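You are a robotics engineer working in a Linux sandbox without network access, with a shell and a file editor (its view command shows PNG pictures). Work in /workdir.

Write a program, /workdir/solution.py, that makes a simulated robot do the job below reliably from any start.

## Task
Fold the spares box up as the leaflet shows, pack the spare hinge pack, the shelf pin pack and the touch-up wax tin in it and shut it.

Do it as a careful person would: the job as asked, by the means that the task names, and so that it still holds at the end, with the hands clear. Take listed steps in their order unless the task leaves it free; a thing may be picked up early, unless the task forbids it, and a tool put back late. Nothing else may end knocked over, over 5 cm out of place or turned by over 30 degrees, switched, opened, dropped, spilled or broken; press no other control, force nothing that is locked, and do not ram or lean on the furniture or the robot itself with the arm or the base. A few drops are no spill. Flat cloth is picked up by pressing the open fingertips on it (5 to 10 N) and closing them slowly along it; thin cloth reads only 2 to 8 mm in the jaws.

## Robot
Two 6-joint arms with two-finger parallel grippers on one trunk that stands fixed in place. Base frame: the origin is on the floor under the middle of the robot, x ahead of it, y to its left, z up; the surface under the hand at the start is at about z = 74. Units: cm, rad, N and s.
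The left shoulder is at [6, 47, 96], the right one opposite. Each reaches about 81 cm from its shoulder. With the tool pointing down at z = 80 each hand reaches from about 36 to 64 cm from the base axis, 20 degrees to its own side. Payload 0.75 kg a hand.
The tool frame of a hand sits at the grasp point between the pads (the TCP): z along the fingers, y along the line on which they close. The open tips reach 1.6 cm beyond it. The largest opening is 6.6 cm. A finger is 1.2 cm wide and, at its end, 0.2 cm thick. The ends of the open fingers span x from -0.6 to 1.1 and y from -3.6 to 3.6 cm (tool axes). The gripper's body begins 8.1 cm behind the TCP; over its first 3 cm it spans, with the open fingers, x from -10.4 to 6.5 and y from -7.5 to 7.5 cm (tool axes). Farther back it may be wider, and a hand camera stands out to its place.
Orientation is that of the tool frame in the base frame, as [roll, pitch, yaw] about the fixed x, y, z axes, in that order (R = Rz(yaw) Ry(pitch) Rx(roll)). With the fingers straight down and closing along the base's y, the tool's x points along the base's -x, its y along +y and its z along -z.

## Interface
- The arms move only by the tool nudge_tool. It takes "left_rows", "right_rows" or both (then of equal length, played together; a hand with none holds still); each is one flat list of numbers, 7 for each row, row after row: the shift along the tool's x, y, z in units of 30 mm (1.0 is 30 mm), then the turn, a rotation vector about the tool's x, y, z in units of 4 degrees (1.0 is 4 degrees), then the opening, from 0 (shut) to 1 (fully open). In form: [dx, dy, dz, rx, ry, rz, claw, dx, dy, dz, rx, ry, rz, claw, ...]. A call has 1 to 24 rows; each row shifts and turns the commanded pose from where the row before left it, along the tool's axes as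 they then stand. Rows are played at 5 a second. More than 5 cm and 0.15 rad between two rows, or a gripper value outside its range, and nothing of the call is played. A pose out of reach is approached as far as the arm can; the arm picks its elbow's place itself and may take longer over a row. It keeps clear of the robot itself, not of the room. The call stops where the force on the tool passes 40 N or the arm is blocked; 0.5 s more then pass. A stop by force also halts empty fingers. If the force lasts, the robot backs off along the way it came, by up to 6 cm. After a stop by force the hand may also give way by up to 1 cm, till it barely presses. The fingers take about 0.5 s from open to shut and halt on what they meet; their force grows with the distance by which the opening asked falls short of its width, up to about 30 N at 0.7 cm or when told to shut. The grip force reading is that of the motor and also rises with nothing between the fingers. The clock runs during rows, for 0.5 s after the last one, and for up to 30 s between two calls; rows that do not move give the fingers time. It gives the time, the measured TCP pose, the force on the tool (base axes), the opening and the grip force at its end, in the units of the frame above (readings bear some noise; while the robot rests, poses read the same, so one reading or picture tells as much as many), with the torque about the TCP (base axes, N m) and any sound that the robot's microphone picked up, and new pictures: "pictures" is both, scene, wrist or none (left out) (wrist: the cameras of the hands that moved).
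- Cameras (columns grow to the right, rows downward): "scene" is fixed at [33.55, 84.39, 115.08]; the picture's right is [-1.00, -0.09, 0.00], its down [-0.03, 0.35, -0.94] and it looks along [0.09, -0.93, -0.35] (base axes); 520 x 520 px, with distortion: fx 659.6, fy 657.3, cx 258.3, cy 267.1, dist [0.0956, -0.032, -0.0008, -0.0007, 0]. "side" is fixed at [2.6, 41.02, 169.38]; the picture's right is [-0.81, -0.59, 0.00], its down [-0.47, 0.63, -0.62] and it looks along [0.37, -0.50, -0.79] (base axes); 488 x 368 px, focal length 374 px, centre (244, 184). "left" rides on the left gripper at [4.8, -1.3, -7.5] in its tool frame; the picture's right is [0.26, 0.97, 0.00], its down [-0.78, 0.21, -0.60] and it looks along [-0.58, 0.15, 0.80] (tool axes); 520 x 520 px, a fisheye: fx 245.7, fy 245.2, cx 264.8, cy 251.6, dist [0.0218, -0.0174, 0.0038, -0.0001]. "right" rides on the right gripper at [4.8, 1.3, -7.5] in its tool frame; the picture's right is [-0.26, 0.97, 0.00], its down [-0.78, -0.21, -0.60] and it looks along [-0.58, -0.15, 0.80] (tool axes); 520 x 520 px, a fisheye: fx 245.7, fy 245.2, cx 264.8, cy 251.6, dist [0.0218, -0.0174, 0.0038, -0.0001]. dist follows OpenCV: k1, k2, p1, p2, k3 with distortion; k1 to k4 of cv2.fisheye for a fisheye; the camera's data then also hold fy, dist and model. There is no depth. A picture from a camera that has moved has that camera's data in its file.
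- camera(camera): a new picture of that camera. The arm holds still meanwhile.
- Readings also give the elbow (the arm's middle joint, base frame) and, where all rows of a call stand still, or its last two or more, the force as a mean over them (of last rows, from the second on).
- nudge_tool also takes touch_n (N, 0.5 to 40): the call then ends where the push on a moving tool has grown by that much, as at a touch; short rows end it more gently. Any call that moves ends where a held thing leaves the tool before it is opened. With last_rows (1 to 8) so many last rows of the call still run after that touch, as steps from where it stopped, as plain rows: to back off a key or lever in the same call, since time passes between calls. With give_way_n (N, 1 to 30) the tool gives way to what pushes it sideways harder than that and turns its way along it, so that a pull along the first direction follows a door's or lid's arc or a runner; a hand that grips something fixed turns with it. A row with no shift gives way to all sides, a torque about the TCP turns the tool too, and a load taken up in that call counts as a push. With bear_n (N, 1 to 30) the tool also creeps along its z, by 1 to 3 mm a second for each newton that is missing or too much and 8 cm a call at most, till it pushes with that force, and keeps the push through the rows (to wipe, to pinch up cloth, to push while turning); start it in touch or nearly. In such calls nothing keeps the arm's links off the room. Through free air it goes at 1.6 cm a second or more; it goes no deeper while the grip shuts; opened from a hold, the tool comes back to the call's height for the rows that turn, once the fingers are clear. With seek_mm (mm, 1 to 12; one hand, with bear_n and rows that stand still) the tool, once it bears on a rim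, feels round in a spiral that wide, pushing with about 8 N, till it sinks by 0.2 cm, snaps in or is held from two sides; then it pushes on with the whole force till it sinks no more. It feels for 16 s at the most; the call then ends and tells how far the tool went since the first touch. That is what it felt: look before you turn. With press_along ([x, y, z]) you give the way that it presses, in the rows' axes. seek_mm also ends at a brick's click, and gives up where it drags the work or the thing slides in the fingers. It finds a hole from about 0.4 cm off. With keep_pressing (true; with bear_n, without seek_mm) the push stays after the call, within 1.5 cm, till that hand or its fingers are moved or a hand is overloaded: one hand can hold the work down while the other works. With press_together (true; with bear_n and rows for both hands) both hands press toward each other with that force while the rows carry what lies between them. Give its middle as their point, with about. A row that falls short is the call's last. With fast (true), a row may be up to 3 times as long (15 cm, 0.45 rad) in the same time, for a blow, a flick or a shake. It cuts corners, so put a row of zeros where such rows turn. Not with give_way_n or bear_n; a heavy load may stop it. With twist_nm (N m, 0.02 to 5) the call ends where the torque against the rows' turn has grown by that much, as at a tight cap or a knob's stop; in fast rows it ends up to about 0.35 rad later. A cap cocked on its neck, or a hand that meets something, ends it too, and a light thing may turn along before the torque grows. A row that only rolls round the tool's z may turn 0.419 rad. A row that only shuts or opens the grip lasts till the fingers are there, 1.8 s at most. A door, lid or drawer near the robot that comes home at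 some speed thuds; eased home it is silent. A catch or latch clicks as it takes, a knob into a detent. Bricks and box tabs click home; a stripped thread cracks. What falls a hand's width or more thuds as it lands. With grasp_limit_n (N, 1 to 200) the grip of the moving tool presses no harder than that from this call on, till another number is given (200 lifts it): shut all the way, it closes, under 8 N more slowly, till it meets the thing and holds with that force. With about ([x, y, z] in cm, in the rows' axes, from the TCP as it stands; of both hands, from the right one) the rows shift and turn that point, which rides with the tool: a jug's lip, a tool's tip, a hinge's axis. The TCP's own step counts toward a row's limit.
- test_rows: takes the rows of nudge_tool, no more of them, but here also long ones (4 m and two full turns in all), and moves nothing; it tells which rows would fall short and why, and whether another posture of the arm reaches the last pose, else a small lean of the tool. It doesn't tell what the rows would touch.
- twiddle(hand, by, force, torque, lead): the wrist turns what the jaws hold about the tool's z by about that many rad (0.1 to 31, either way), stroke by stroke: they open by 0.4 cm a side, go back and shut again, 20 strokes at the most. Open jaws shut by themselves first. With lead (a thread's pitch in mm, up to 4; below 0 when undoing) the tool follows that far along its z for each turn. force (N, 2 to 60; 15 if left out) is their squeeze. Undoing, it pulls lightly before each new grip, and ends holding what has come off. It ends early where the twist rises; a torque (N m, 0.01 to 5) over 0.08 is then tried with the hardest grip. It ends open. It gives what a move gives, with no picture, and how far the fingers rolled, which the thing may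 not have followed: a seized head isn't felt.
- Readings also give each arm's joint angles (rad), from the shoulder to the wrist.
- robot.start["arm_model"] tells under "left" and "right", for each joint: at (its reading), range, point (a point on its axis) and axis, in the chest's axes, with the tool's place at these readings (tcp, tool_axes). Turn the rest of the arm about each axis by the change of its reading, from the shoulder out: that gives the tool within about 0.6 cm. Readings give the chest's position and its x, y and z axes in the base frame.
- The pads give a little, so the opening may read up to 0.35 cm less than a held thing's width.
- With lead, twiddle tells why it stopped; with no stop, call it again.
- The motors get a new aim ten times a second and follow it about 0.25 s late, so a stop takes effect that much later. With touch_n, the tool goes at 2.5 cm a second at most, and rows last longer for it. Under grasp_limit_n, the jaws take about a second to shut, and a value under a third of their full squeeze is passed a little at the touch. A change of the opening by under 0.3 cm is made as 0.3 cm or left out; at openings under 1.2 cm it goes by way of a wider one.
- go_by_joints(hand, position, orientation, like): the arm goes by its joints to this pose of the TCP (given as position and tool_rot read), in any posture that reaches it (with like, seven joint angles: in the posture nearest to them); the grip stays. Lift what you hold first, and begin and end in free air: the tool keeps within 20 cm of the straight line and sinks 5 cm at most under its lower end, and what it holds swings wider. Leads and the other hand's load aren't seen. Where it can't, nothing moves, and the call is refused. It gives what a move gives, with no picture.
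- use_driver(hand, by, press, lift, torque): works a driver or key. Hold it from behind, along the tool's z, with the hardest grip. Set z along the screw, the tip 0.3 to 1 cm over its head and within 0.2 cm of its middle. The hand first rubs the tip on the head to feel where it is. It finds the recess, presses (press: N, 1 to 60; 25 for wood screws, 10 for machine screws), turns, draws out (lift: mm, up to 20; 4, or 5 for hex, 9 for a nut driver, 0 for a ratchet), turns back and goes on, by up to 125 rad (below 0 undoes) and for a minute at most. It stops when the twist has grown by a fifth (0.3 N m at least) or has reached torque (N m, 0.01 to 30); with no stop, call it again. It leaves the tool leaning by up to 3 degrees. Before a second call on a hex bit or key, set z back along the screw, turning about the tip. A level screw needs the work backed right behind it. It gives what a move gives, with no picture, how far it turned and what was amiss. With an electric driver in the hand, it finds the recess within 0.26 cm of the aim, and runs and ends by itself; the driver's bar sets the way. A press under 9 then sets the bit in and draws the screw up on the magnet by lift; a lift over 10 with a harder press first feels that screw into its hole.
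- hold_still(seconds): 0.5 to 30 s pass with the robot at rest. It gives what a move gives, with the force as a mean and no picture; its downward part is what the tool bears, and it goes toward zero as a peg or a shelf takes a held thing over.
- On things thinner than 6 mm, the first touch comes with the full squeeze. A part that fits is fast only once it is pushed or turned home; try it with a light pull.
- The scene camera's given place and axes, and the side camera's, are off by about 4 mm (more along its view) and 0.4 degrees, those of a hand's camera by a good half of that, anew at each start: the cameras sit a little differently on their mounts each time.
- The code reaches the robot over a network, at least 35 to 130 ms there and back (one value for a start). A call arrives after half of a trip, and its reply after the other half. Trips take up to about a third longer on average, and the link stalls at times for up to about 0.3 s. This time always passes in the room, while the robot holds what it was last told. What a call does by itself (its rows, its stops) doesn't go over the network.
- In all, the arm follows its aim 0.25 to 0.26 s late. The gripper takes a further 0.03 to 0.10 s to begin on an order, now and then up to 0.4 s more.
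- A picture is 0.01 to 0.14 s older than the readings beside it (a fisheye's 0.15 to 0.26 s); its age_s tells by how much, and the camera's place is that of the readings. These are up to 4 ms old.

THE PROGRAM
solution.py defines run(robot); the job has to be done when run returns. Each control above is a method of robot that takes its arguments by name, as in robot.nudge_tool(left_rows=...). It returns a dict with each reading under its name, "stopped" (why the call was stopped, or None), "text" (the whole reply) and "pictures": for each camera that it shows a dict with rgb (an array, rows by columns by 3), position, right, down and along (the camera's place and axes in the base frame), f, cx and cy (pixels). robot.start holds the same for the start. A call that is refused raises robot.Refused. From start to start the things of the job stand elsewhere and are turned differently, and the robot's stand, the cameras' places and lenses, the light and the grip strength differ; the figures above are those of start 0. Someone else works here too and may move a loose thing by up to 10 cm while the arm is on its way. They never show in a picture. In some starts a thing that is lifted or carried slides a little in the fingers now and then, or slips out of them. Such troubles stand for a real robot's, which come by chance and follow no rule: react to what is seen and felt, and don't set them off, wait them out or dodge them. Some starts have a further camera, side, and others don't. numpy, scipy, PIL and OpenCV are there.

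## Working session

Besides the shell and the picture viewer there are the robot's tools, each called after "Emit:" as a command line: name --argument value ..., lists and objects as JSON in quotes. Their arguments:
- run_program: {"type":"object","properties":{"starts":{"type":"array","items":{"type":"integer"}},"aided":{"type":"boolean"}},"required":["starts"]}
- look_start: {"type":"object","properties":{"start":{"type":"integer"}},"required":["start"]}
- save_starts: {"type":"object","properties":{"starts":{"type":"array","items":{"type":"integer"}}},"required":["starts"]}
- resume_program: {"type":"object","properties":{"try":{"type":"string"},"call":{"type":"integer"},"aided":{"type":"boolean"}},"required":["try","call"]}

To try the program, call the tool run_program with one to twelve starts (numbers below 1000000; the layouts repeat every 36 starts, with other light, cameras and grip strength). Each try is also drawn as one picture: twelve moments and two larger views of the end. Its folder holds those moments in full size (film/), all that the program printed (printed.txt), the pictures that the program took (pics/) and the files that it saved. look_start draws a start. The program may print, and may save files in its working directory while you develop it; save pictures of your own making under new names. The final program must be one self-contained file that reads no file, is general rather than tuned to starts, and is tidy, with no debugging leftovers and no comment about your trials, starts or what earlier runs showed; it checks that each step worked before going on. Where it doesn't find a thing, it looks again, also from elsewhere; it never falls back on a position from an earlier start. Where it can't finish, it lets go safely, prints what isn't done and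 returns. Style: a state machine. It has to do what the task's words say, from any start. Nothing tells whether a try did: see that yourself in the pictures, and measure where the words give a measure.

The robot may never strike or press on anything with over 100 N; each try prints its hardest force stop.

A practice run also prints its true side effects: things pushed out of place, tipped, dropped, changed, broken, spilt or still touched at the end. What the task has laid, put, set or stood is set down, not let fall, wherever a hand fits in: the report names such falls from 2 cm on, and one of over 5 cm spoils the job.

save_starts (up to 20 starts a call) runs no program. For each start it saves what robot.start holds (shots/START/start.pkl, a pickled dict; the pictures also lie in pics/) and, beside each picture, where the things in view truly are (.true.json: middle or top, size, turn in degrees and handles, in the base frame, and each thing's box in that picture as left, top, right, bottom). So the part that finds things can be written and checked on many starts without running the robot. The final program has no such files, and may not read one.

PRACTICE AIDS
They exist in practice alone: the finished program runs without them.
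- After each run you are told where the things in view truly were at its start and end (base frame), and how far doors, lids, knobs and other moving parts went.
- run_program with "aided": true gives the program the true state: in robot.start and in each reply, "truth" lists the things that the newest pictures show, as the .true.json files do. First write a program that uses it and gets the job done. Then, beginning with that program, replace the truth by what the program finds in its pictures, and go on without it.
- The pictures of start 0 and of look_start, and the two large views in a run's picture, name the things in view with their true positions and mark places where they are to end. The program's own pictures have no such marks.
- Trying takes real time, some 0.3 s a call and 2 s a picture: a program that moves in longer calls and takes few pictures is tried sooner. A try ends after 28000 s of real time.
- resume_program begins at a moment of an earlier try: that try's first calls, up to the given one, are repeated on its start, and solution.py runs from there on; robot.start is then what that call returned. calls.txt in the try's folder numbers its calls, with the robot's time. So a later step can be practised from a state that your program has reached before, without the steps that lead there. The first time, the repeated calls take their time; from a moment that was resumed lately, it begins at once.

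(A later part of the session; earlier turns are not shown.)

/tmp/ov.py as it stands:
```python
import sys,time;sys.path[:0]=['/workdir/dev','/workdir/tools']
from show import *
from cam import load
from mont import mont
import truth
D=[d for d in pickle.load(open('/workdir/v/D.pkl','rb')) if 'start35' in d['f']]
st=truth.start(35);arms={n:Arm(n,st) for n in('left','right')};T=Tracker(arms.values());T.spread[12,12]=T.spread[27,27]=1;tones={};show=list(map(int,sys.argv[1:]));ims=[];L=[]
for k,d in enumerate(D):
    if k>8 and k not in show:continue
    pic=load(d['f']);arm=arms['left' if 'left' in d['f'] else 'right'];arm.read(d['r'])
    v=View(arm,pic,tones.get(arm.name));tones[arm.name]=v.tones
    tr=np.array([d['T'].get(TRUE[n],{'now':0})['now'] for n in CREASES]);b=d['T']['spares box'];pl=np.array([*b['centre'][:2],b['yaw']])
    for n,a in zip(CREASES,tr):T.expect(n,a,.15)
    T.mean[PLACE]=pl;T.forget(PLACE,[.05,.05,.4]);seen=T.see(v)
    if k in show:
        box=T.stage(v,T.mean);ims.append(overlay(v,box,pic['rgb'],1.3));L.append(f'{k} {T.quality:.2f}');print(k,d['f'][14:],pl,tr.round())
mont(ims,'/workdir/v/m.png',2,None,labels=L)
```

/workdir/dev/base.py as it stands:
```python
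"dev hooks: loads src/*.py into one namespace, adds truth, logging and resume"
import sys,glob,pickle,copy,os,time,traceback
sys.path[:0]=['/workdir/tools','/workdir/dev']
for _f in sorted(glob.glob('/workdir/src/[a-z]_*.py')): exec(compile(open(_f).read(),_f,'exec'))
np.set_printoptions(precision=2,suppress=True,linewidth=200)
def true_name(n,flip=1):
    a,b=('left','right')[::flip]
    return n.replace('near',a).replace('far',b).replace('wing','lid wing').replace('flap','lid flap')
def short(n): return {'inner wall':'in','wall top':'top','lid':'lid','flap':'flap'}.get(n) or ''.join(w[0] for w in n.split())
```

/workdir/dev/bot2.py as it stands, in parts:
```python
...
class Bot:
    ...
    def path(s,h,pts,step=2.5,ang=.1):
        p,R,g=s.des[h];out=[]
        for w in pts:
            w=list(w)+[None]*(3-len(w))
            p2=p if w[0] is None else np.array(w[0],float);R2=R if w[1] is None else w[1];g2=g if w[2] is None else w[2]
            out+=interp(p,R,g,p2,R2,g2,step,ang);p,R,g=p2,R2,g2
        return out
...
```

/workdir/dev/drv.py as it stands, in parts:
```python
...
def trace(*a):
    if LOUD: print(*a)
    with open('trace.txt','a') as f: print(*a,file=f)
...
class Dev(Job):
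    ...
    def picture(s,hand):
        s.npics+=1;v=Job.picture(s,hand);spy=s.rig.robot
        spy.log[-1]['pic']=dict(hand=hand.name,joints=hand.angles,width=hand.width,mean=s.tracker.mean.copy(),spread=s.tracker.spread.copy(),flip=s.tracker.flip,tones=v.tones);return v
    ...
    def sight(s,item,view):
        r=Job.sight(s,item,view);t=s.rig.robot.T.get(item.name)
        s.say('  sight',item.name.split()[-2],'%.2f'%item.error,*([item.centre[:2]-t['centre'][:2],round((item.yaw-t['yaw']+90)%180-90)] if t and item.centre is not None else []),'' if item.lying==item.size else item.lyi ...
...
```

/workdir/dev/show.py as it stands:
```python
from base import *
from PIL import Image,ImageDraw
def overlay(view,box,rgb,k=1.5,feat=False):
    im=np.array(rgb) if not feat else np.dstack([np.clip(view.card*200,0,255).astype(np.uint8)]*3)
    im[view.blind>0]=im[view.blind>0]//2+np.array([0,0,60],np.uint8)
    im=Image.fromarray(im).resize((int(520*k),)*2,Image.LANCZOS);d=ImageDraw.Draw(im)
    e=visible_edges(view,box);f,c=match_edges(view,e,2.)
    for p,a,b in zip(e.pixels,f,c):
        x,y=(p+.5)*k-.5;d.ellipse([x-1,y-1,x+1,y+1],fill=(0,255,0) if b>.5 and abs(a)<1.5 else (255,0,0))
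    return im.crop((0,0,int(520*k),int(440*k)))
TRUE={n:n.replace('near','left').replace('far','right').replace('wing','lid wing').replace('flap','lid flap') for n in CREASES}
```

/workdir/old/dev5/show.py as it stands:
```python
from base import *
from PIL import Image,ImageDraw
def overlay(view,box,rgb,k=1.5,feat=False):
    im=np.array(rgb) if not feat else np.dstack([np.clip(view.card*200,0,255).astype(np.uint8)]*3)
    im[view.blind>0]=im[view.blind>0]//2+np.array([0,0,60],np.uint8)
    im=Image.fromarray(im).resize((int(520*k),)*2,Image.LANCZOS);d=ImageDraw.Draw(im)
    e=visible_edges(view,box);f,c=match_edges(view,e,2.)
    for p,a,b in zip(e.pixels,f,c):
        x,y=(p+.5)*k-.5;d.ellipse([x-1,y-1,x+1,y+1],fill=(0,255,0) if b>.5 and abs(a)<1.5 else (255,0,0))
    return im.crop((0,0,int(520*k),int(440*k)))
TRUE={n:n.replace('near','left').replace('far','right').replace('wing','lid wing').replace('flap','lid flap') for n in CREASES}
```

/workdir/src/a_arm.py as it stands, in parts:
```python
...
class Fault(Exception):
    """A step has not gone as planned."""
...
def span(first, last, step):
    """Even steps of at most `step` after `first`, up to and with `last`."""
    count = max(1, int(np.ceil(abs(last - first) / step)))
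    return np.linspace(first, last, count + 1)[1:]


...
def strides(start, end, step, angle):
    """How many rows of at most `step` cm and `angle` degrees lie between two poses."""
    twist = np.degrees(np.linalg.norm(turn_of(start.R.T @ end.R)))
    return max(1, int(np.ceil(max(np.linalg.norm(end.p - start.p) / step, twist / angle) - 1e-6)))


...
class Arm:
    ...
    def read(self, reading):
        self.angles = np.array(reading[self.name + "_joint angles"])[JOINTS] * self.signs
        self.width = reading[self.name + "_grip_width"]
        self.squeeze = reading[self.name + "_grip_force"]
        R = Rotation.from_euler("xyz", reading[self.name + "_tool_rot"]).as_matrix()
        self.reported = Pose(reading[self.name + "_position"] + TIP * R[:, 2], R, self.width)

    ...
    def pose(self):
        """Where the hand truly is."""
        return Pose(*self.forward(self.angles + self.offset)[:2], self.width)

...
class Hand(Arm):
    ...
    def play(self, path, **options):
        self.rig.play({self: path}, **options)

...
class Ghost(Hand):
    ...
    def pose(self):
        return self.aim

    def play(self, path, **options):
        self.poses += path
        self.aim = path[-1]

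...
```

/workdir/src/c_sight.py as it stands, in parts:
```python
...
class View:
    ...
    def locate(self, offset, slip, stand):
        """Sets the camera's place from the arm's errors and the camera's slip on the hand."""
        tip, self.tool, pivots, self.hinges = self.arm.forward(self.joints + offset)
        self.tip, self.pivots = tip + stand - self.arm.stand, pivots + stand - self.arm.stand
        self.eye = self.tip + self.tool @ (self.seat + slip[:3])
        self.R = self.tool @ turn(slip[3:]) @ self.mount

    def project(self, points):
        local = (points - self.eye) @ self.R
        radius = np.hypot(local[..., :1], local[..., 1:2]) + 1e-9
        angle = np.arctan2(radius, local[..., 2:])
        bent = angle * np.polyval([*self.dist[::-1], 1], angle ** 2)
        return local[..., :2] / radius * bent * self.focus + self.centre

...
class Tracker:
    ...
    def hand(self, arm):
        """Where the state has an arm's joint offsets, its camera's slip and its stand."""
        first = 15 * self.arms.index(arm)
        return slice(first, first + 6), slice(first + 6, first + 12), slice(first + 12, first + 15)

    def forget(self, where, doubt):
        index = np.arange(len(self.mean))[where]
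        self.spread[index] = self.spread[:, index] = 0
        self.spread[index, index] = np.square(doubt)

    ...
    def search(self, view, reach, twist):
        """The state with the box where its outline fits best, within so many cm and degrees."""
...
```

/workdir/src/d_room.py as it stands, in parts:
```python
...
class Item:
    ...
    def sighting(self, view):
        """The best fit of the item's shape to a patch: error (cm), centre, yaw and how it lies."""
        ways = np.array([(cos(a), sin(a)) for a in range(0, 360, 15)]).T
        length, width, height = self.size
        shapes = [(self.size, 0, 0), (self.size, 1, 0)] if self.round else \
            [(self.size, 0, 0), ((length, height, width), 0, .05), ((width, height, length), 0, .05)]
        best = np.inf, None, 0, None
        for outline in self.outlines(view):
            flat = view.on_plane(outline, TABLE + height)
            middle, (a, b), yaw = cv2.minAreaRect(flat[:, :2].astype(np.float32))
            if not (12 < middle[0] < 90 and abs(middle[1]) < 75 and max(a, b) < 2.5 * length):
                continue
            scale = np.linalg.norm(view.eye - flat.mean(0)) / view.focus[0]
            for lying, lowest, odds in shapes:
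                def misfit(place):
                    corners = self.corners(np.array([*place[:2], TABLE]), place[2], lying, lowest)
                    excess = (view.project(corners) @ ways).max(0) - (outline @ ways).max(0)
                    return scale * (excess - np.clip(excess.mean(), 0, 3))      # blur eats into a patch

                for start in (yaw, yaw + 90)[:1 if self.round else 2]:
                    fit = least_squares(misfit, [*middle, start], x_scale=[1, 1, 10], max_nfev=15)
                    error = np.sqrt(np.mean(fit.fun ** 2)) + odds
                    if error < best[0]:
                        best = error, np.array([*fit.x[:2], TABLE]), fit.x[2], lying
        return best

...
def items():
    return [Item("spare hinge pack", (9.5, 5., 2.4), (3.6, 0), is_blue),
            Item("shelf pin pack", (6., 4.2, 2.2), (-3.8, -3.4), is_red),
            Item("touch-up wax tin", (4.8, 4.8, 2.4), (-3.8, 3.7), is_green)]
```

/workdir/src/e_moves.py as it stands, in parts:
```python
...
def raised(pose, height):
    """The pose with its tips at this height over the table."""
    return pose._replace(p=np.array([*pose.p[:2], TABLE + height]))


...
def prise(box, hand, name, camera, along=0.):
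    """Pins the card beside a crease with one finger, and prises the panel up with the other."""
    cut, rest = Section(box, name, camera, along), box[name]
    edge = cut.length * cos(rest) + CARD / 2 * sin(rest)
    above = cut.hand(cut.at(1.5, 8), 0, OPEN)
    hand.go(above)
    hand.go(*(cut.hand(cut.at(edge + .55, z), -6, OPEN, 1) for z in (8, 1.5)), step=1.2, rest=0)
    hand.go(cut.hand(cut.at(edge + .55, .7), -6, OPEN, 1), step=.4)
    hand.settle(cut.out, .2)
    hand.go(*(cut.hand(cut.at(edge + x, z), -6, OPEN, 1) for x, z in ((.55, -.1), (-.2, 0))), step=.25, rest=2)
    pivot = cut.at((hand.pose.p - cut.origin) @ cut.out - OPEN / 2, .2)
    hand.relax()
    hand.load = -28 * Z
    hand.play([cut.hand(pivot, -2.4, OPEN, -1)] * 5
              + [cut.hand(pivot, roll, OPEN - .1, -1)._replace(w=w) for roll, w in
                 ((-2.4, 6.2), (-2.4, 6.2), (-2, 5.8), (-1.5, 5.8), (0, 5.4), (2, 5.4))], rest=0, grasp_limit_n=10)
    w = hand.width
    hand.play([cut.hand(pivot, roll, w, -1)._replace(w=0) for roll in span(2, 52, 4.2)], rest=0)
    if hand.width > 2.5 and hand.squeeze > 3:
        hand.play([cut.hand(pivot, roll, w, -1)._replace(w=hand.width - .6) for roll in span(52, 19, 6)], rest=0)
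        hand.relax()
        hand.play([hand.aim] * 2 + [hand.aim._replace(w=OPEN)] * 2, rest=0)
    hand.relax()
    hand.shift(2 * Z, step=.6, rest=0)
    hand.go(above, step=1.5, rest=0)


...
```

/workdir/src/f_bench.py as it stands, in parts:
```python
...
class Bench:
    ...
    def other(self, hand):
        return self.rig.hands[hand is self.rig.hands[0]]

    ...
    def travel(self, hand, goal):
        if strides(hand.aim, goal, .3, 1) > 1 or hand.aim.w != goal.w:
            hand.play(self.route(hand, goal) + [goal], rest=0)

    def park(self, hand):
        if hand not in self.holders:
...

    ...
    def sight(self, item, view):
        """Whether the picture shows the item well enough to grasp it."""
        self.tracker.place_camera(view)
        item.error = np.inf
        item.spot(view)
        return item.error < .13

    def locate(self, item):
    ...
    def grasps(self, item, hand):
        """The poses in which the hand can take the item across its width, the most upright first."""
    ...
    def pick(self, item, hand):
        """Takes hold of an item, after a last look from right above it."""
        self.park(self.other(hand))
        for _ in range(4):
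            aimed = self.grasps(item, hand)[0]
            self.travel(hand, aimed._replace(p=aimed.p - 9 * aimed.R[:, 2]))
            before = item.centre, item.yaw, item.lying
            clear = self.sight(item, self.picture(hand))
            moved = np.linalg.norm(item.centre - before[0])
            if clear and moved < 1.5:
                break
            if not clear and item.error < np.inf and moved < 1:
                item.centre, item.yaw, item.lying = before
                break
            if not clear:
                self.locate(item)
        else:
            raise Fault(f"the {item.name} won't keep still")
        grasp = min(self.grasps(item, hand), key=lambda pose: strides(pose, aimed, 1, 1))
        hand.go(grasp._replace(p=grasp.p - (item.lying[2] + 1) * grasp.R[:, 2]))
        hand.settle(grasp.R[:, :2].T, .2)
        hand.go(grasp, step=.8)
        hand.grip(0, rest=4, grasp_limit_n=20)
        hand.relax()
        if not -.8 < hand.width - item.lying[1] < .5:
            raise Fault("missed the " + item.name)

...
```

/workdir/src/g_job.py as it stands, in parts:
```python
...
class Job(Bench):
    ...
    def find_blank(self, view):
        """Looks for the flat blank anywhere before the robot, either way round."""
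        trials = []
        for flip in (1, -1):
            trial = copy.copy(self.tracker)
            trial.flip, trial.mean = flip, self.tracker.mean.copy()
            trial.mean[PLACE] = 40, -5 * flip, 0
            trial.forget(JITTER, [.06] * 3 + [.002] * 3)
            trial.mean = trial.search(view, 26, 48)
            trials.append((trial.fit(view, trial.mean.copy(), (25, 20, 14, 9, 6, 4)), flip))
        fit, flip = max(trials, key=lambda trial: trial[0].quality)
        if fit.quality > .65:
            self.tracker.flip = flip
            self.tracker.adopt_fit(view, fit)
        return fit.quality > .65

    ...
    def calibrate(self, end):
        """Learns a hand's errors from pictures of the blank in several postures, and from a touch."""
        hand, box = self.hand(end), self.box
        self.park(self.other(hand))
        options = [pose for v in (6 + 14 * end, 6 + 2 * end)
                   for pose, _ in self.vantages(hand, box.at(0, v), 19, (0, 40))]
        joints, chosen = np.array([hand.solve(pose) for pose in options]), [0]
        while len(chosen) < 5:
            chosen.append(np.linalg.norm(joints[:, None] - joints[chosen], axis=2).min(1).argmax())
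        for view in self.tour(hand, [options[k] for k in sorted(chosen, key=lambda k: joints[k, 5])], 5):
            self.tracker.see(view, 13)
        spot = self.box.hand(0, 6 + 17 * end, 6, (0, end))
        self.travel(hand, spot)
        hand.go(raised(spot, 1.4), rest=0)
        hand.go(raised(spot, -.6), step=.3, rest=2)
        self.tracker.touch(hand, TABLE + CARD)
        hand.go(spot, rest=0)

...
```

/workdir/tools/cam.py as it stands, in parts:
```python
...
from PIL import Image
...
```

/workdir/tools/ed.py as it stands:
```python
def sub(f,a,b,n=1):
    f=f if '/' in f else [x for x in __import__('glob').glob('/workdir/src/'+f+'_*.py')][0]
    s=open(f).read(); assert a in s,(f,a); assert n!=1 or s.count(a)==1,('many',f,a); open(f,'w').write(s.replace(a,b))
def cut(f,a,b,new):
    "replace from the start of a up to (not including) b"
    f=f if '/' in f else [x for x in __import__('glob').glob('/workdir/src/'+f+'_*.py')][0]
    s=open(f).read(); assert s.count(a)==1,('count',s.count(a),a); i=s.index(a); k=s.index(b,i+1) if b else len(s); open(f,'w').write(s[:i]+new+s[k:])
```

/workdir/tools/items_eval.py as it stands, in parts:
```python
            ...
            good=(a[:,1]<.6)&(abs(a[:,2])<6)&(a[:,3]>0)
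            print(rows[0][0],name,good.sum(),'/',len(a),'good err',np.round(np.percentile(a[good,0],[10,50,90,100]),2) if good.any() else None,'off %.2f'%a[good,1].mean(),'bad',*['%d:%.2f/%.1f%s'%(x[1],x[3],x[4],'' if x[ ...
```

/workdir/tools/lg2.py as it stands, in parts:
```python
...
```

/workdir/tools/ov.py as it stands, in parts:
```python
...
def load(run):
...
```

View /workdir/v/a.png

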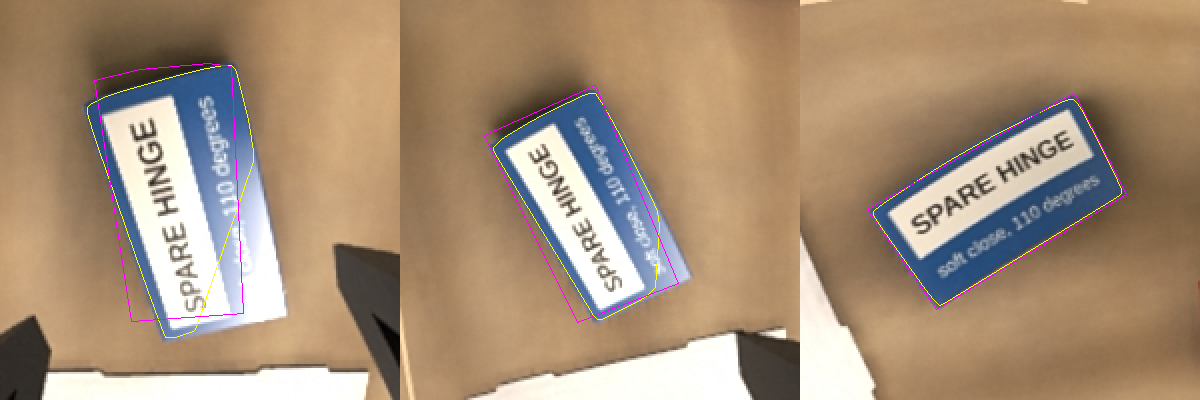

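```bash
cd /workdir && PYTHONPATH=tools python3 - <<'E'
from ed import *
sub('d','''                    return scale * (excess - np.clip(excess.mean(), 0, 3))      # blur eats into a patch
''','''                    excess = scale * (excess - np.clip(np.median(excess), 0, 3))
                    return np.minimum(excess, .2 * np.arctan(excess / .2))
''')
sub('d','''x_scale=[1, 1, 10], max_nfev=15)
                    error = np.sqrt(np.mean(fit.fun ** 2)) + odds''','''x_scale=[1, 1, 10], max_nfev=20)
                    error = 1.5 * np.sqrt(np.mean(np.sort(fit.fun)[:18] ** 2)) + odds''')
sub('d','''        """The best fit of the item's shape to a patch: error (cm), centre, yaw and how it lies."""''','''        """The best fit of the item's shape to a patch: error (cm), centre, yaw and how it lies.

        Blur shrinks a patch a little all round, and glare or a finger may take a corner off it.
        """''')
sub('g','''            trial.flip, trial.mean = flip, self.tracker.mean.copy()
            trial.mean[PLACE] = 40, -5 * flip, 0
''','''            trial.flip, trial.mean, trial.spread = flip, self.tracker.mean.copy(), self.tracker.spread.copy()
            trial.mean[PLACE] = 40, -5 * flip, 0
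            trial.forget(PLACE, [9, 9, 30])
''')
E
python3 tools/items_eval.py 072_start3 072_start32 071_start12 071_start21 072_start20 072_start10 2>&1| grep -v -i warn| cut -c1-250
```

```text
072_start3 hinge 91 / 93 good err [0.08 0.12 0.14 0.16] off 0.14 bad 73:0.30/7.4L
072_start3 pin 21 / 22 good err [0.06 0.11 0.12 0.15] off 0.19 bad 63:0.21/1.3
072_start32 hinge 24 / 29 good err [0.06 0.09 0.14 0.16] off 0.31 bad 72:0.29/8.1 725:0.27/6.1 734:0.28/3.3 742:0.28/3.5 816:0.27/5.6
072_start32 pin 14 / 17 good err [0.05 0.08 0.11 0.26] off 0.24 bad 92:0.29/3.8 796:0.24/4.0 816:0.25/0.8
072_start32 wax 11 / 12 good err [0.03 0.1  0.13 0.21] off 0.22 bad 796:0.29/2.9
071_start12 hinge 13 / 24 good err [0.04 0.06 0.1  0.16] off 0.26 bad 71:0.27/6.2 220:0.26/3.8 232:0.23/1.2 235:0.26/3.4 397:0.23/2.8 418:0.28/7.8 420:0.28/7.9 685:0.23/0.7 704:0.27/6.8
071_start12 pin 9 / 12 good err [0.05 0.06 0.1  0.13] off 0.18 bad 119:0.22/1.4 798:0.30/4.8 818:0.26/4.4
071_start12 wax 12 / 17 good err [0.02 0.05 0.13 0.22] off 0.31 bad 553:0.30/3.6 655:0.25/0.6 767:0.21/34.3 798:0.27/1.9 842:0.26/44.4
071_start21 hinge 10 / 15 good err [0.06 0.07 0.09 0.11] off 0.27 bad 909:0.29/3.9 917:0.28/3.7 998:0.24/6.3 1029:0.26/2.8
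071_start21 pin 23 / 26 good err [0.05 0.06 0.09 0.23] off 0.28 bad 246:0.06/1.1 413:0.24/0.3 1029:0.16/1.3
071_start21 wax 6 / 6 good err [0.04 0.05 0.1  0.11] off 0.34 bad
072_start20 hinge 12 / 12 good err [0.05 0.09 0.12 0.14] off 0.23 bad
072_start20 pin 7 / 9 good err [0.05 0.06 0.1  0.11] off 0.11 bad 597:0.30/1.0 853:0.28/3.3L
072_start20 wax 7 / 8 good err [0.03 0.09 0.12 0.12] off 0.33 bad 239:0.13/0.6
072_start10 hinge 10 / 14 good err [0.06 0.07 0.1  0.15] off 0.24 bad 749:0.26/5.2 826:0.24/5.9 858:0.29/2.8
072_start10 pin 11 / 15 good err [0.04 0.05 0.07 0.2 ] off 0.24 bad 62:0.20/1.1 806:0.29/2.1L 858:0.12/1.5 865:0.23/0.4L
072_start10 wax 9 / 12 good err [0.03 0.1  0.19 0.19] off 0.31 bad 526:0.07/0.6 661:0.08/1.1 684:0.28/3.3
```

```bash
cd /workdir && PYTHONPATH=tools python3 - <<'E'
from ed import *
cut('d','''                def misfit(place):''','''                    if error < best[0]:''','''                def excess(place):
                    corners = self.corners(np.array([*place[:2], TABLE]), place[2], lying, lowest)
                    pixels = (view.project(corners) @ ways).max(0) - (outline @ ways).max(0)
                    return scale * (pixels - np.clip(np.median(pixels), 0, 3))

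                def misfit(place):
                    gaps = excess(place)
                    return np.minimum(gaps, .2 * np.arctan(gaps / .2))

                for start in (yaw, yaw + 90)[:1 if self.round else 2]:
                    fit = least_squares(misfit, [*middle, start], x_scale=[1, 1, 10], max_nfev=20)
                    gaps = np.sort(excess(fit.x))
                    error = np.sqrt(np.mean(gaps[:18] ** 2)) + .02 * gaps[-1] + odds
''')
E
sed -i 's/if x\[3\]<.3 and/if x[3]<.25 and/' tools/items_eval.py; python3 tools/items_eval.py 072_start3 072_start32 071_start12 071_start21 072_start20 072_start10 2>&1| grep -v -i warn| cut -c1-250
```

```text
072_start3 hinge 91 / 93 good err [0.09 0.1  0.11 0.13] off 0.14 bad
072_start3 pin 21 / 22 good err [0.06 0.09 0.11 0.13] off 0.19 bad
072_start32 hinge 24 / 29 good err [0.04 0.06 0.1  0.11] off 0.31 bad
072_start32 pin 13 / 17 good err [0.03 0.05 0.07 0.07] off 0.23 bad 826:0.22/0.6L
072_start32 wax 11 / 12 good err [0.02 0.07 0.09 0.23] off 0.22 bad
071_start12 hinge 13 / 24 good err [0.03 0.04 0.09 0.17] off 0.26 bad 397:0.22/2.8
071_start12 pin 9 / 12 good err [0.04 0.04 0.07 0.09] off 0.18 bad 119:0.18/1.4
071_start12 wax 12 / 17 good err [0.02 0.03 0.1  0.4 ] off 0.31 bad 655:0.20/0.6
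071_start21 hinge 10 / 15 good err [0.04 0.05 0.08 0.09] off 0.27 bad
071_start21 pin 22 / 26 good err [0.04 0.06 0.07 0.17] off 0.27 bad 246:0.05/1.1 413:0.18/0.3 1029:0.12/1.3
071_start21 wax 6 / 6 good err [0.03 0.04 0.08 0.09] off 0.34 bad
072_start20 hinge 12 / 12 good err [0.04 0.07 0.1  0.11] off 0.23 bad
072_start20 pin 7 / 9 good err [0.03 0.05 0.08 0.08] off 0.11 bad
072_start20 wax 7 / 8 good err [0.02 0.06 0.09 0.1 ] off 0.33 bad 239:0.10/0.6
072_start10 hinge 10 / 14 good err [0.04 0.05 0.09 0.15] off 0.24 bad
072_start10 pin 12 / 15 good err [0.03 0.03 0.15 0.23] off 0.27 bad 858:0.08/1.5
072_start10 wax 9 / 12 good err [0.02 0.08 0.19 0.21] off 0.31 bad 526:0.05/0.6 661:0.07/1.1
```

```bash
cd /workdir && cat > tools/forces.py <<'E'
"python3 tools/forces.py RUN... : the biggest force readings, with the move and the distance from the shoulder"
import sys;sys.path[:0]=['/workdir/dev']
from drv import *
from collections import defaultdict
S=defaultdict(list)
for d in sorted(sum((glob.glob('/workdir/runs/'+a+'*') for a in sys.argv[1:]),[])):
    L=pickle.load(open(d+'/log.pkl','rb'));lines=open(d+'/trace.txt').read().split('\n');n0=int(re.search(r'#(\d+)','\n'.join(lines))[1])
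    marks=[(int(m[1]),m[2]) for m in(re.match(r'#(\d+) (\w+ . ?\w*)',l) for l in lines) if m]
    for i,e in enumerate(L,n0+1):
        if 'arms' not in e: continue
        for h in('left','right'):
            f=np.linalg.norm(e['r'][h+'_force']);p=e['arms'][h]['pose'].p;dist=np.hypot(p[0]-6,abs(47*(1 if h=='left' else -1)-p[1]))
            mv=([m for n,m in marks if n<i and m.split()[1]==h[0]] or ['survey'])[-1];mv=' '.join(mv.split()[::2])
            if 'force on the tool' in (e['r']['stopped'] or '') and h in e['r']['stopped']: print('STOP',d[14:],i,mv,'d%.0f'%dist,np.round(e['r'][h+'_force']))
            S[mv].append((f,dist))
for k,v in S.items():
    v=np.array(v);v=v[v[:,0].argsort()[::-1]][:5];print(k,*['%.0f@%.0f'%tuple(x) for x in v])
E
python3 tools/forces.py 071 072_start20 072_start32 072_start10
```

```text
STOP 071_start25 225 prise inner d44 [ 9. 11. -2.]
STOP 072_start20 271 prise inner d36 [ 6. -9. -2.]
survey 37@42 35@40 35@42 33@42 32@43
prise far 28@55 27@52 26@56 26@53 25@55
press 25@66 24@56 23@65 23@65 23@66
fold_over 26@49 26@57 26@49 25@48 25@49
slide 22@56 20@60 18@60 17@60 17@48
prise near 34@40 32@39 32@41 31@44 30@44
prise inner 32@43 31@43 30@37 29@44 28@37
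clamp 31@41 30@49 29@49 29@49 29@49
sweep_ear 23@64 23@63 22@63 22@64 22@63
lift_front_wall 19@48 18@49 17@45 16@47 16@49
break_wall_top 23@45 20@46 18@45 18@43 17@47
roll_wall_over 19@49 19@48 17@47 17@51 16@43
lock_wall 20@49 20@48 19@49 19@48 19@48
prise flap 32@41 32@37 28@38 28@42 28@45
raise_back_wall 27@55 25@55 25@56 23@55 23@55
crease_lid 19@48 19@45 17@53 17@53 17@53
bring_lid_over 36@60 33@57 33@59 32@57 31@59
drag 19@61 19@61 19@61 18@59 18@59
```

```bash
cd /workdir && PYTHONPATH=tools python3 - <<'E'
from ed import *
sub('f','''        return item.error < .13
''','''        return item.error < .15
''')
cut('f','''            aimed = self.grasps(item, hand)[0]
''','''        hand.go(grasp._replace(p=grasp.p - (item''','''            aimed, before = self.grasps(item, hand)[0], item.centre
            above = aimed._replace(p=aimed.p - 9 * aimed.R[:, 2])
            self.travel(hand, above)
            if not self.sight(item, self.picture(hand)):
                self.locate(item)
                self.park(self.other(hand))
            if np.linalg.norm(item.centre - before) < 1.5:
                break
        else:
            raise Fault(f"the {item.name} won't keep still")
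        self.travel(hand, above)
        grasp = min(self.grasps(item, hand), key=lambda pose: strides(pose, aimed, 1, 1))
''')
sub('g','''        spot = self.box.hand(0, 6 + 17 * end, 6, (0, end))
''','''        spot = min((self.box.hand(0, v, 6, (0, end)) for v in (-12, -6, 0, 6, 11, 17, 22, 27)),
                   key=lambda pose: abs(np.linalg.norm(pose.p - hand.shoulder) - 51))
''')
sub('g','''raised(spot, -.6), step=.3''','''raised(spot, -.5), step=.3''')
sub('e','''    hand.play([cut.hand(pivot, roll, w, -1)._replace(w=0) for roll in span(2, 52, 4.2)], rest=0)
''','''    hand.play([cut.hand(pivot + .15 * sin(roll) * Z, roll, w, -1)._replace(w=0) for roll in span(2, 52, 4.2)],
              rest=0)
''')
E
for s in 32 20 10; do echo "--- $s"; sed -n '/== lift_lid/,$p' runs/072_start$s/trace.txt | cut -c1-150; done; python3 tools/prises.py 072_start20 072_start10 072_start32 | cut -c1-130
```

```text
--- 32
== lift_lid #760 t=1551 fw=91/90 top=78/83 in=100/96 bw=3/4 flap=68/68? ns=90/90 nW=85/86 nfe=90/90 nbe=86/86 fs=90/89 fW=90/90? ffe=90/90 fbe=87/87 @
#760 press r
#769 crease_lid l
#791   look l 2p q0.82 lid=24/26 @38.2,-4.4,0 e0.6,0.3,0
== shut #791 t=1619 fw=91/90 top=77/83 in=100/96 lid=24/26 flap=68/67? ns=90/90 nW=86/86 nfe=90/90 nbe=87/86 fs=90/89 fW=91/90? ffe=90/90? fbe=87/87 @
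#791 press r
#800 bring_lid_over l
== tuck #812 t=1680 fw=91/90 top=76/83 in=100/96 bw=2/84 lid=24/56 flap=68/67 ns=90/90? nW=86/88 nfe=90/90? nbe=90/89 fs=90/89? fW=91/90 ffe=90/90 fbe
#826   look r 4p q0.56 lid=62/52 flap=68/67 @38.6,-4.8,-0 e0.7,0.4,1
#826 FAULT can't make out the lid and the flap ['tuck:324', 'lower_lid:313', 'look:37', 'look:200']
== recover #826 t=1715 fw=90/90? top=76/83 in=100/96 bw=90/90 lid=62/52 flap=68/67 ns=89/90 nW=86/88 nfe=90/90? nbe=90/90 fs=90/89 fW=91/90 ffe=90/90?
#860   look l 8p q0.54 bw=90/46 @38.6,-4.8,-0 e0.8,0.5,-0
#860 FAULT can't make out the box ['recover:392', 'look:37', 'look:200']
== recover #860 t=1806 fw=90/90 top=76/83 in=100/96 bw=90/46 lid=62/31 flap=68/67 ns=89/90 nW=86/86 nfe=90/90 nbe=90/87 fs=90/89? fW=91/90? ffe=90/90 
#889   look l 7p q0.55  @38.6,-5.0,-0 e0.7,0.3,-0
== lift_lid #889 t=1884 fw=89/90 top=76/83 in=100/96 bw=92/48? lid=62/32 flap=68/67 ns=90/90 nW=86/86 nfe=90/90 nbe=90/87 fs=90/89? fW=91/90 ffe=90/90
== shut #889 t=1884 fw=89/90 top=76/83 in=100/96 bw=92/48? lid=62/32 flap=68/67 ns=90/90 nW=86/86 nfe=90/90 nbe=90/87 fs=90/89? fW=91/90 ffe=90/90 fbe
#889 bring_lid_over l
#921   look l 8p q0.55 bw=93/47 @38.6,-4.9,-0 e0.7,0.4,-0
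== tuck #925 t=1990 fw=89/90? top=76/83 in=100/96 bw=93/87 lid=62/50 flap=68/67 ns=89/90 nW=86/87 nfe=90/90? nbe=90/89 fs=90/89 fW=91/90 ffe=90/90? fb
#929   look r 1p q0.73 lid=59/59 flap=66/67 @38.5,-5.0,-0 e0.6,0.4,1
#940   look r 1p q0.86 lid=83/83 @38.6,-5.0,-0 e0.7,0.4,1
== check #951 t=2071 fw=89/90 top=76/83 in=100/96 bw=87/90 lid=5/92 flap=88/88 ns=89/90? nW=86/88? nfe=90/90 nbe=90/90 fs=90/89? fW=91/90 ffe=90/90 fb
#956   look r 1p q0.83 lid=93/92 @38.7,-5.1,-0 e0.8,0.3,1
END fw=90/90 top=76/83 in=100/96 bw=89/90 lid=93/92 flap=88/88 ns=89/90 nW=86/88 nfe=90/90 nbe=90/90 fs=92/89? fW=91/90? ffe=90/90 fbe=90/90? @38.7,-5
--- 20
== lift_lid #819 t=1639 fw=90/90 top=74/79 in=100/100 bw=4/5 flap=64/64? ns=89/89 nW=86/86 nfe=90/90 nbe=85/85 fs=89/89 fW=95/95? ffe=90/90 fbe=87/87 
#819 press l
#827 crease_lid r
#849   look r 2p q0.84 lid=24/26 @34.6,0.2,-4 e0.2,0.2,1
== shut #849 t=1704 fw=89/90 top=73/80 in=100/100 lid=24/26 flap=64/63? ns=89/89 nW=86/86 nfe=90/90 nbe=85/85 fs=89/89 fW=95/95? ffe=90/90? fbe=87/87 
#849 press l
#857 bring_lid_over r
== tuck #869 t=1762 fw=89/90 top=73/80 in=100/100 bw=1/83 lid=24/57 flap=64/63 ns=89/89? nW=86/86 nfe=90/90 nbe=90/89 fs=89/89? fW=95/95 ffe=90/90? fb
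#875   look l 1p q0.79 lid=53/53 flap=59/63 @35.0,0.6,-4 e0.3,-0.0,-0
#879   look l 1p q0.88 lid=65/64 flap=61/63 @35.0,0.6,-4 e0.3,0.0,0
#883   look l 1p q0.83 lid=62/62 flap=61/63 @35.0,0.6,-4 e0.3,0.0,0
#893   look l 1p q0.85 lid=86/86 @35.0,0.4,-4 e0.2,0.1,-0
== check #902 t=1855 fw=89/90 top=73/80 in=100/100 bw=88/89 lid=4/93 flap=88/87 ns=88/89? nW=87/88 nfe=90/90 nbe=90/90 fs=89/89? fW=95/94? ffe=90/90 f
#907   look l 1p q0.80 lid=91/93 @35.1,0.4,-4 e0.3,0.0,-0
END fw=88/90 top=73/80 in=100/100 bw=89/89 lid=91/93 flap=88/87 ns=90/89 nW=87/88? nfe=90/90 nbe=90/90 fs=91/89? fW=95/94? ffe=90/90 fbe=90/90 @35.1,0
--- 10
== lift_lid #769 t=1573 fw=91/90 top=79/76 in=100/103 bw=4/6 flap=65/64? ns=90/90 nW=86/87 nfe=90/90 nbe=87/86 fs=90/89 fW=95/95? ffe=90/90 fbe=87/87 
#769 press r
#778 crease_lid l
#801   look l 2p q0.86 lid=22/25 @39.2,-7.2,-5 e-0.0,0.1,-0
== shut #801 t=1643 fw=91/90 top=78/76 in=100/103 lid=22/25 flap=65/65? ns=90/90 nW=86/87 nfe=90/90 nbe=86/86 fs=90/89 fW=95/95? ffe=90/90? fbe=87/87 
#801 press r
#810 bring_lid_over l
== tuck #822 t=1703 fw=91/90 top=77/76 in=100/103 bw=2/83 lid=23/57 flap=65/64 ns=90/90? nW=86/87 nfe=90/90 nbe=90/89 fs=90/89? fW=95/94 ffe=90/90? fb
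#830   look r 2p q0.72 lid=54/53 flap=66/64 @39.3,-7.8,-5 e-0.1,-0.0,1
#834   look r 1p q0.75 lid=57/55 flap=66/64 @39.4,-7.8,-6 e-0.1,-0.0,0
#838   look r 1p q0.77 lid=60/59 flap=66/64 @39.4,-7.9,-6 e-0.1,0.0,0
#854   look r 3p q0.75 lid=69/66 @39.7,-8.5,-6 e-0.0,-0.1,0
#868   look r 4p q0.75 lid=57/61 flap=70/65 @39.3,-8.0,-5 e-0.1,0.2,0
#872   look r 1p q0.84 lid=67/71 flap=68/65 @39.4,-7.8,-5 e-0.0,0.4,0
#876   look r 1p q0.81 lid=65/68 flap=68/65 @39.4,-7.8,-5 e-0.0,0.4,0
#887   look r 1p q0.83 lid=81/82 @39.5,-7.7,-5 e-0.0,0.2,0
== check #897 t=1908 fw=89/90 top=77/76 in=100/103 bw=88/88 lid=4/94 flap=88/86 ns=89/90? nW=85/88 nfe=90/90 nbe=90/90 fs=90/90? fW=95/94? ffe=90/90 f
#902   look r 1p q0.72 lid=92/94 @39.6,-7.7,-4 e0.1,0.2,1
END fw=89/90 top=76/76 in=100/103 bw=88/88? lid=92/94 flap=88/86 ns=90/90 nW=85/88 nfe=90/90 nbe=90/90? fs=93/90 fW=95/94 ffe=90/90 fbe=90/90? @39.6,-
072/10 121 r ns | 0 w6.6 0N z0.2 Fz20 | 4 w5.8 9N z0.3 Fz22 | 57 w5.0 8N z2.4 Fz27 -> 21 drift 0.6
072/10 137 r ns | 21 w6.6 0N z0.2 Fz22 | 23 w5.6 7N z0.2 Fz22 | 81 w4.7 6N z2.2 Fz27 -> 38 drift 0.7
072/10 195 r fs | 0 w6.5 1N z0.4 Fz-2 | 5 w6.1 9N z0.3 Fz13 | 53 w5.0 9N z2.3 Fz18 -> 18 drift 0.9
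072/10 214 r fs | 18 w6.6 0N z0.3 Fz-3 | 23 w6.0 9N z0.4 Fz15 | 69 w4.7 8N z2.2 Fz21 -> 32 drift 0.8
072/10 261 r in | -0 w6.6 1N z0.3 Fz16 | 2 w6.0 9N z0.3 Fz21 | 52 w5.5 9N z2.5 Fz25 -> 23 drift 0.9
072/10 485 l flap | 0 w6.6 0N z0.3 Fz24 | 5 w5.9 9N z0.4 Fz25 | 68 w4.8 6N z2.4 Fz26 -> 23 drift 1.3
072/10 528 l fW | 0 w6.6 0N z0.4 Fz-4 | 6 w6.1 8N z0.4 Fz14 | 66 w4.8 5N z2.3 Fz17 -> 23 drift 0.5
072/10 596 l nW | 0 w6.6 1N z0.3 Fz12 | 6 w6.2 7N z0.4 Fz22 | 71 w4.8 7N z2.4 Fz22 -> 24 drift 0.9
072/10 642 l flap | 16 w6.6 0N z0.5 Fz12 | 20 w5.8 10N z0.4 Fz23 | 85 w4.3 8N z2.2 Fz21 -> 38 drift 1.0
072/20 118 l ns | 0 w6.5 1N z0.4 Fz9 | 5 w6.1 9N z0.4 Fz22 | 54 w4.9 6N z2.4 Fz20 -> 18 drift 0.9
072/20 136 l ns | 18 w6.6 0N z0.4 Fz8 | 23 w5.8 9N z0.4 Fz19 | 75 w4.5 8N z2.3 Fz24 -> 36 drift 0.4
072/20 196 l fs | 0 w6.5 0N z0.4 Fz-6 | 5 w6.4 8N z0.4 Fz10 | 9 w2.6 0N z1.5 Fz12 -> 9 drift 0.4
072/20 211 l fs | 9 w6.6 0N z0.3 Fz-4 | 15 w6.3 9N z0.4 Fz11 | 58 w4.9 8N z2.4 Fz21 -> 24 drift 1.0
072/20 258 l in | -0 w6.6 0N z0.3 Fz13 | 2 w5.6 7N z0.4 Fz19 | 12 w4.5 0N z2.0 Fz-2 -> 12 drift 0.6
072/20 282 l in | 12 w6.6 4N z0.3 Fz18 | 15 w5.6 1N z0.4 Fz22 | 67 w4.9 9N z2.4 Fz26 -> 31 drift 0.8
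072/20 508 r flap | 0 w6.6 0N z0.4 Fz14 | 6 w5.8 8N z0.4 Fz24 | 55 w4.2 10N z2.1 Fz20 -> 22 drift 1.2
072/20 550 r fW | 0 w6.5 0N z0.4 Fz-4 | 6 w6.2 9N z0.4 Fz12 | 12 w0.0 1N z0.3 Fz5 -> 12 drift 0.6
072/20 569 r fW | 12 w6.6 0N z0.4 Fz-3 | 19 w6.2 9N z0.4 Fz12 | 81 w4.4 8N z2.2 Fz15 -> 34 drift 0.5
072/20 621 r nW | 0 w6.6 1N z0.3 Fz17 | 6 w6.1 9N z0.3 Fz27 | 71 w5.0 9N z2.3 Fz23 -> 24 drift 0.4
072/20 671 r flap | 20 w6.6 0N z0.8 Fz2 | 27 w6.3 9N z0.4 Fz16 | 98 w3.6 2N z2.0 Fz9 -> 48 drift 1.5
072/32 102 r fs | -0 w6.6 0N z0.3 Fz-6 | 5 w6.5 9N z0.3 Fz9 | 9 w1.9 0N z1.2 Fz8 -> 9 drift 0.2
072/32 116 r fs | 9 w6.6 0N z0.3 Fz-5 | 14 w6.3 8N z0.3 Fz11 | 58 w4.9 9N z2.4 Fz23 -> 24 drift 0.7
072/32 175 r ns | 0 w6.6 0N z0.4 Fz10 | 5 w5.9 9N z0.3 Fz19 | 21 w0.8 1N z1.1 Fz1 -> 21 drift 0.4
072/32 192 r ns | 21 w6.6 0N z0.3 Fz9 | 26 w5.7 7N z0.4 Fz20 | 80 w4.5 9N z2.2 Fz22 -> 38 drift 0.6
072/32 238 r in | -0 w6.6 0N z0.2 Fz12 | 2 w6.0 9N z0.3 Fz20 | 49 w5.2 10N z2.4 Fz26 -> 22 drift 0.6
072/32 470 l flap | 0 w6.6 0N z0.4 Fz17 | 5 w6.1 8N z0.4 Fz28 | 69 w4.8 8N z2.4 Fz24 -> 24 drift 1.4
072/32 514 l fW | 0 w6.6 0N z0.5 Fz-4 | 6 w6.2 9N z0.4 Fz12 | 21 w1.6 0N z1.0 Fz15 -> 21 drift 0.9
072/32 535 l fW | 21 w6.6 0N z0.5 Fz-3 | 27 w5.8 9N z0.5 Fz13 | 77 w3.6 10N z2.0 Fz18 -> 38 drift 0.5
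072/32 583 l nW | 0 w6.6 0N z0.3 Fz18 | 6 w5.9 9N z0.4 Fz24 | 69 w5.0 9N z2.3 Fz26 -> 24 drift 0.4
072/32 633 l flap | 17 w6.6 1N z0.4 Fz15 | 23 w5.7 10N z0.4 Fz23 | 92 w4.1 8N z2.1 Fz22 -> 46 drift 1.4
```

```bash
cd /workdir && python3 tools/ov.py 072_start32 | tr ',' '\n' | awk '$1>810 && $1<830' | tr '\n' ' '; python3 tools/lg2.py 072_start10 838 850 r "back wall" lid flap | cut -c1-150;  python3 tools/lg2.py 072_start10 876 886 r "back wall" lid flap| cut -c1-150; python3 tools/lg2.py 072_start20 883 892 l "back wall" lid flap| cut -c1-150
```

```text
 816  820  823  826 839 aim [-4.9 -8.3 15.1] err [-0.2  0.5 -0.1] w3.6 0N F [-1 -1  2] 90 59 64 [39.5, -8.0] -6 
840 aim [ -0.8 -15.5  11.7] err [-0.3  0.4 -0.1] w0.7 0N F [ 8  2 -1] 90 59 64 [39.5, -8.0] -6 
841 aim [  0. -17.  11.] err [-0.2  0.3 -0.2] w0.0 16N F [2 2 4] 90 59 64 [39.5, -8.0] -6 
842 aim [ 0.  -8.9 12.7] err [-0.2  0.4 -0.2] w0.0 16N F [-9 -6  2] 90 59 64 [39.5, -8.0] -6 
843 aim [ 0.  -6.8  9.8] err [0.1 0.2 0. ] w0.0 16N F [-8 -8  4] 90 59 112 [39.5, -8.0] -6 
844 aim [ 0.  -7.8  6.3] err [-0.3  0.4  0. ] w0.0 16N F [3 1 3] 90 66 106 [39.6, -8.1] -6 
845 aim [  0.  -14.8   8.8] err [-0.3  0.3 -0. ] w0.0 16N F [ 8  4 -7] 90 66 65 [39.7, -8.2] -6 
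846 aim [ -2.5 -11.5  12.1] err [-0.2  0.3  0.2] w6.6 0N F [ 0 -1 -6] 90 66 65 [39.7, -8.3] -6 
847 aim [ -2.5 -11.5  12.1] err [-0.2  0.3  0.2] w6.6 0N F [ 1  0 -6] 90 66 65 [39.7, -8.3] -6 
849 aim [ 2.3 -7.8 15.2] err [-0.2  0.3 -0.2] w6.6 0N F [-4 -4  1] 90 66 65 [39.7, -8.4] -6 
850 aim [ 2.3 -7.8 15.2] err [-0.2  0.3 -0.2] w6.6 0N F [-4 -3  2] 90 66 65 [39.7, -8.4] -6 
877 aim [-4.9 -8.3 15.1] err [-0.1  0.6  0.1] w3.9 0N F [0 0 3] 86 67 65 [39.4, -8.2] -5 
878 aim [ -0.8 -15.5  11.7] err [-0.3  0.3 -0.3] w0.7 0N F [4 1 2] 86 66 65 [39.4, -8.2] -5 
879 aim [  0. -17.  11.] err [-0.3  0.3 -0.2] w0.0 17N F [3 0 5] 86 66 65 [39.4, -8.2] -5 
880 aim [ 0.  -9.4 11.1] err [-0.4  0.4 -0.1] w0.0 17N F [-8 -5  4] 86 65 65 [39.4, -8.2] -5 
881 aim [ 0.  -7.1  8.4] err [0.  0.4 0.1] w0.0 16N F [-6 -8  4] 85 68 106 [39.5, -7.9] -5 
882 aim [ 0.  -7.7  6.3] err [-0.2  0.2 -0.1] w0.0 17N F [ 2 -2  4] 87 81 108 [39.5, -7.9] -5 
883 aim [  0.  -14.7   8.8] err [-0.3  0.3 -0.1] w0.0 16N F [ 8  5 -8] 87 82 92 [39.5, -7.9] -5 
884 aim [ 2.2 -8.1 14.9] err [-0.3  0.4 -0.1] w6.1 0N F [ 1  0 -7] 87 82 93 [39.5, -7.9] -5 
885 aim [ 2.3 -7.8 15.2] err [-0.3  0.4  0. ] w6.6 0N F [ 0  0 -6] 87 82 93 [39.5, -7.9] -5 
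886 aim [ 2.3 -7.8 15.2] err [-0.2  0.4  0.1] w6.6 0N F [ 0 -1 -6] 87 82 93 [39.5, -7.9] -5 
884 aim [-4.8 -8.6 15. ] err [-0.3 -0.  -0. ] w3.5 0N F [-2  2  2] 90 61 63 [34.7, 0.6] 176 
885 aim [ -0.5 -16.1  11.4] err [-0.4  0.  -0.1] w0.5 0N F [2 0 1] 90 60 63 [34.7, 0.6] 176 
886 aim [ -0. -17.  11.] err [-0.3 -0.1 -0. ] w0.0 0N F [ 1 -1  4] 90 60 63 [34.7, 0.6] 176 
887 aim [-0.  -9.2 12.3] err [-0.2  0.   0.2] w0.0 0N F [-7  6  2] 90 60 63 [34.7, 0.6] 176 
888 aim [-0.  -7.   9.1] err [ 0.1 -0.1  0.3] w0.0 0N F [-5  8  4] 85 68 97 [34.8, 0.5] 176 
889 aim [-0.  -7.7  6.3] err [-0.2  0.   0.1] w0.0 0N F [2 1 4] 87 86 92 [34.8, 0.3] 176 
890 aim [ -0.  -14.7   8.8] err [-0.3  0.   0.2] w0.0 0N F [ 8 -4 -7] 87 86 92 [34.8, 0.3] 176 
891 aim [ -2.5 -11.5  12.1] err [-0.2  0.1  0.4] w6.5 0N F [ 1 -1 -6] 87 86 92 [34.8, 0.3] 176 
892 aim [ -2.5 -11.5  12.1] err [-0.1  0.1  0.4] w6.5 0N F [ 2  0 -6] 87 86 92 [34.8, 0.3] 176 
```

```bash
cd /workdir && python3 tools/lg2.py 072_start10 818 882 l "back wall" lid "near wing" "far wing" "near side" "far side"| cut -c1-150 | awk '{k=$3$4$5$6$7; if(k!=p)print; p=k}'; python3 tools/lg2.py 072_start20 865 892 r "back wall" lid "near wing" "far wing" "near side" "far side"| cut -c1-150| awk '{k=$3$4$5$6$7; if(k!=p)print; p=k}'
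```

```text
818 aim [-0.  10.8  8.8] err [ 0.   0.1 -0. ] w6.5 0N F [2 0 4] 60 53 87 95 90 89 [39.2, -7.3] -5 
819 aim [-0.   7.1  7.5] err [ 0.2 -0.   0.2] w6.5 0N F [-8  8  4] 81 58 87 94 90 89 [39.2, -7.4] -5 
823 aim [-0.   6.2  6.3] err [ 0.3 -0.3  1.1] w6.4 0N F [-9 11 12] 90 53 88 94 90 89 [39.4, -7.6] -6 
827 aim [0.  6.2 6.3] err [ 0.5 -0.4  1.2] w6.4 0N F [-3  5 11] 90 53 88 94 90 89 [39.4, -7.7] -6 
831 aim [0.  6.1 5.6] err [ 0.6 -0.5  1.7] w6.4 0N F [-7 10 14] 90 55 88 94 90 89 [39.5, -7.8] -6 
835 aim [-0.2  6.6  5.3] err [ 0.7 -0.5  1.9] w6.4 0N F [-5  8 16] 90 59 88 94 90 89 [39.5, -7.9] -6 
839 aim [-0.3  6.6  5.3] err [ 0.8 -0.5  1.9] w6.4 0N F [-3  4 15] 90 59 88 94 90 89 [39.5, -8.0] -6 
844 aim [-0.3  6.4  3.6] err [ 1.  -0.6  3.2] w6.4 0N F [-12  19  29] 90 66 88 94 90 89 [39.6, -8.1] -6 
849 aim [-0.4  6.4  3.6] err [ 1.3 -0.9  3.2] w6.4 0N F [-4  8 24] 90 66 88 94 90 89 [39.7, -8.4] -6 
855 aim [-0.4  6.9  6.3] err [ 0.9 -0.1  1.1] w6.4 0N F [ 11 -10   1] 83 61 88 94 90 89 [39.5, -8.2] -5 
859 aim [-0.7  7.4  6.3] err [0.6 0.1 0.9] w6.5 0N F [ 3 -3  0] 83 61 88 94 90 89 [39.4, -8.2] -5 
860 aim [-0.7  7.4  6.3] err [0.5 0.  0.9] w6.5 0N F [ 2 -2 -1] 83 61 88 94 90 89 [39.4, -8.2] -5 
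869 aim [-0.7  7.3  5.6] err [ 0.3 -0.2  0.4] w6.5 1N F [-5  6  4] 86 71 88 94 90 89 [39.4, -8.2] -5 
873 aim [-0.2  6.9  6. ] err [ 0.1 -0.   0. ] w6.5 0N F [ 13 -11  -5] 86 69 88 94 90 89 [39.4, -8.2] -5 
877 aim [-0.2  6.8  6. ] err [0.1 0.  0.1] w6.5 0N F [ 9 -8 -4] 86 67 88 94 90 89 [39.4, -8.2] -5 
882 aim [-0.2  6.5  5. ] err [ 0.2 -0.2  0.4] w6.5 0N F [-10  11   5] 87 81 88 94 90 89 [39.5, -7.9] -5 
865 aim [ 0.  10.8  8.8] err [-0.   0.1 -0.1] w6.5 0N F [0 2 4] 62 49 86 95 89 89 [34.4, 0.0] 176 
866 aim [0.  7.  7.5] err [ 0.1 -0.   0.1] w6.5 0N F [-6 -7  5] 82 58 86 95 89 89 [34.4, 0.0] 176 
870 aim [0.  6.1 6.3] err [ 0.2 -0.4  1.1] w6.4 0N F [ -8 -12  16] 90 53 87 95 89 89 [34.6, 0.3] 176 
876 aim [0.  6.1 5.7] err [ 0.3 -0.3  0.4] w6.5 0N F [-2 -3  5] 90 64 87 95 89 89 [34.7, 0.6] 176 
880 aim [-0.4  6.5  5.9] err [0.2 0.1 0.3] w6.5 0N F [ 8  8 -4] 90 62 87 95 89 89 [34.7, 0.6] 176 
884 aim [-0.4  6.6  5.9] err [0.1 0.2 0.3] w6.5 0N F [ 6  5 -3] 90 61 87 95 89 89 [34.7, 0.6] 176 
889 aim [-0.4  6.2  4.7] err [0.1 0.1 0.2] w6.5 0N F [ -7 -10   5] 87 86 88 95 89 89 [34.8, 0.3] 176 
891 aim [-0.4  6.2  4.7] err [ 0.2 -0.   0.2] w6.5 0N F [-5 -8  4] 87 86 88 94 89 89 [34.8, 0.3] 176 
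```

```bash
cd /workdir && python3 tools/ov.py 072_start32 816 820 823 826
```

```text
816 False q0.32 top=76(4)/83 in=100(5)/96 lid=62(7)/53 flap=68(6)/67 nfe=90(5)/90 ffe=90(5)/90 e0.5,0.5,0
820 True q0.62 top=76(4)/83 in=100(5)/96 lid=62(7)/52 flap=68(6)/67 nfe=90(5)/90 ffe=90(5)/90 e0.6,0.5,-0
823 True q0.58 top=76(4)/83 in=100(5)/96 lid=62(7)/52 flap=68(6)/67 nfe=90(5)/90 ffe=90(5)/90 e0.7,0.4,1
826 True q0.56 top=76(4)/83 in=100(5)/96 lid=62(7)/52 flap=68(6)/67 nfe=90(5)/90 ffe=90(5)/90 e0.7,0.4,1
```

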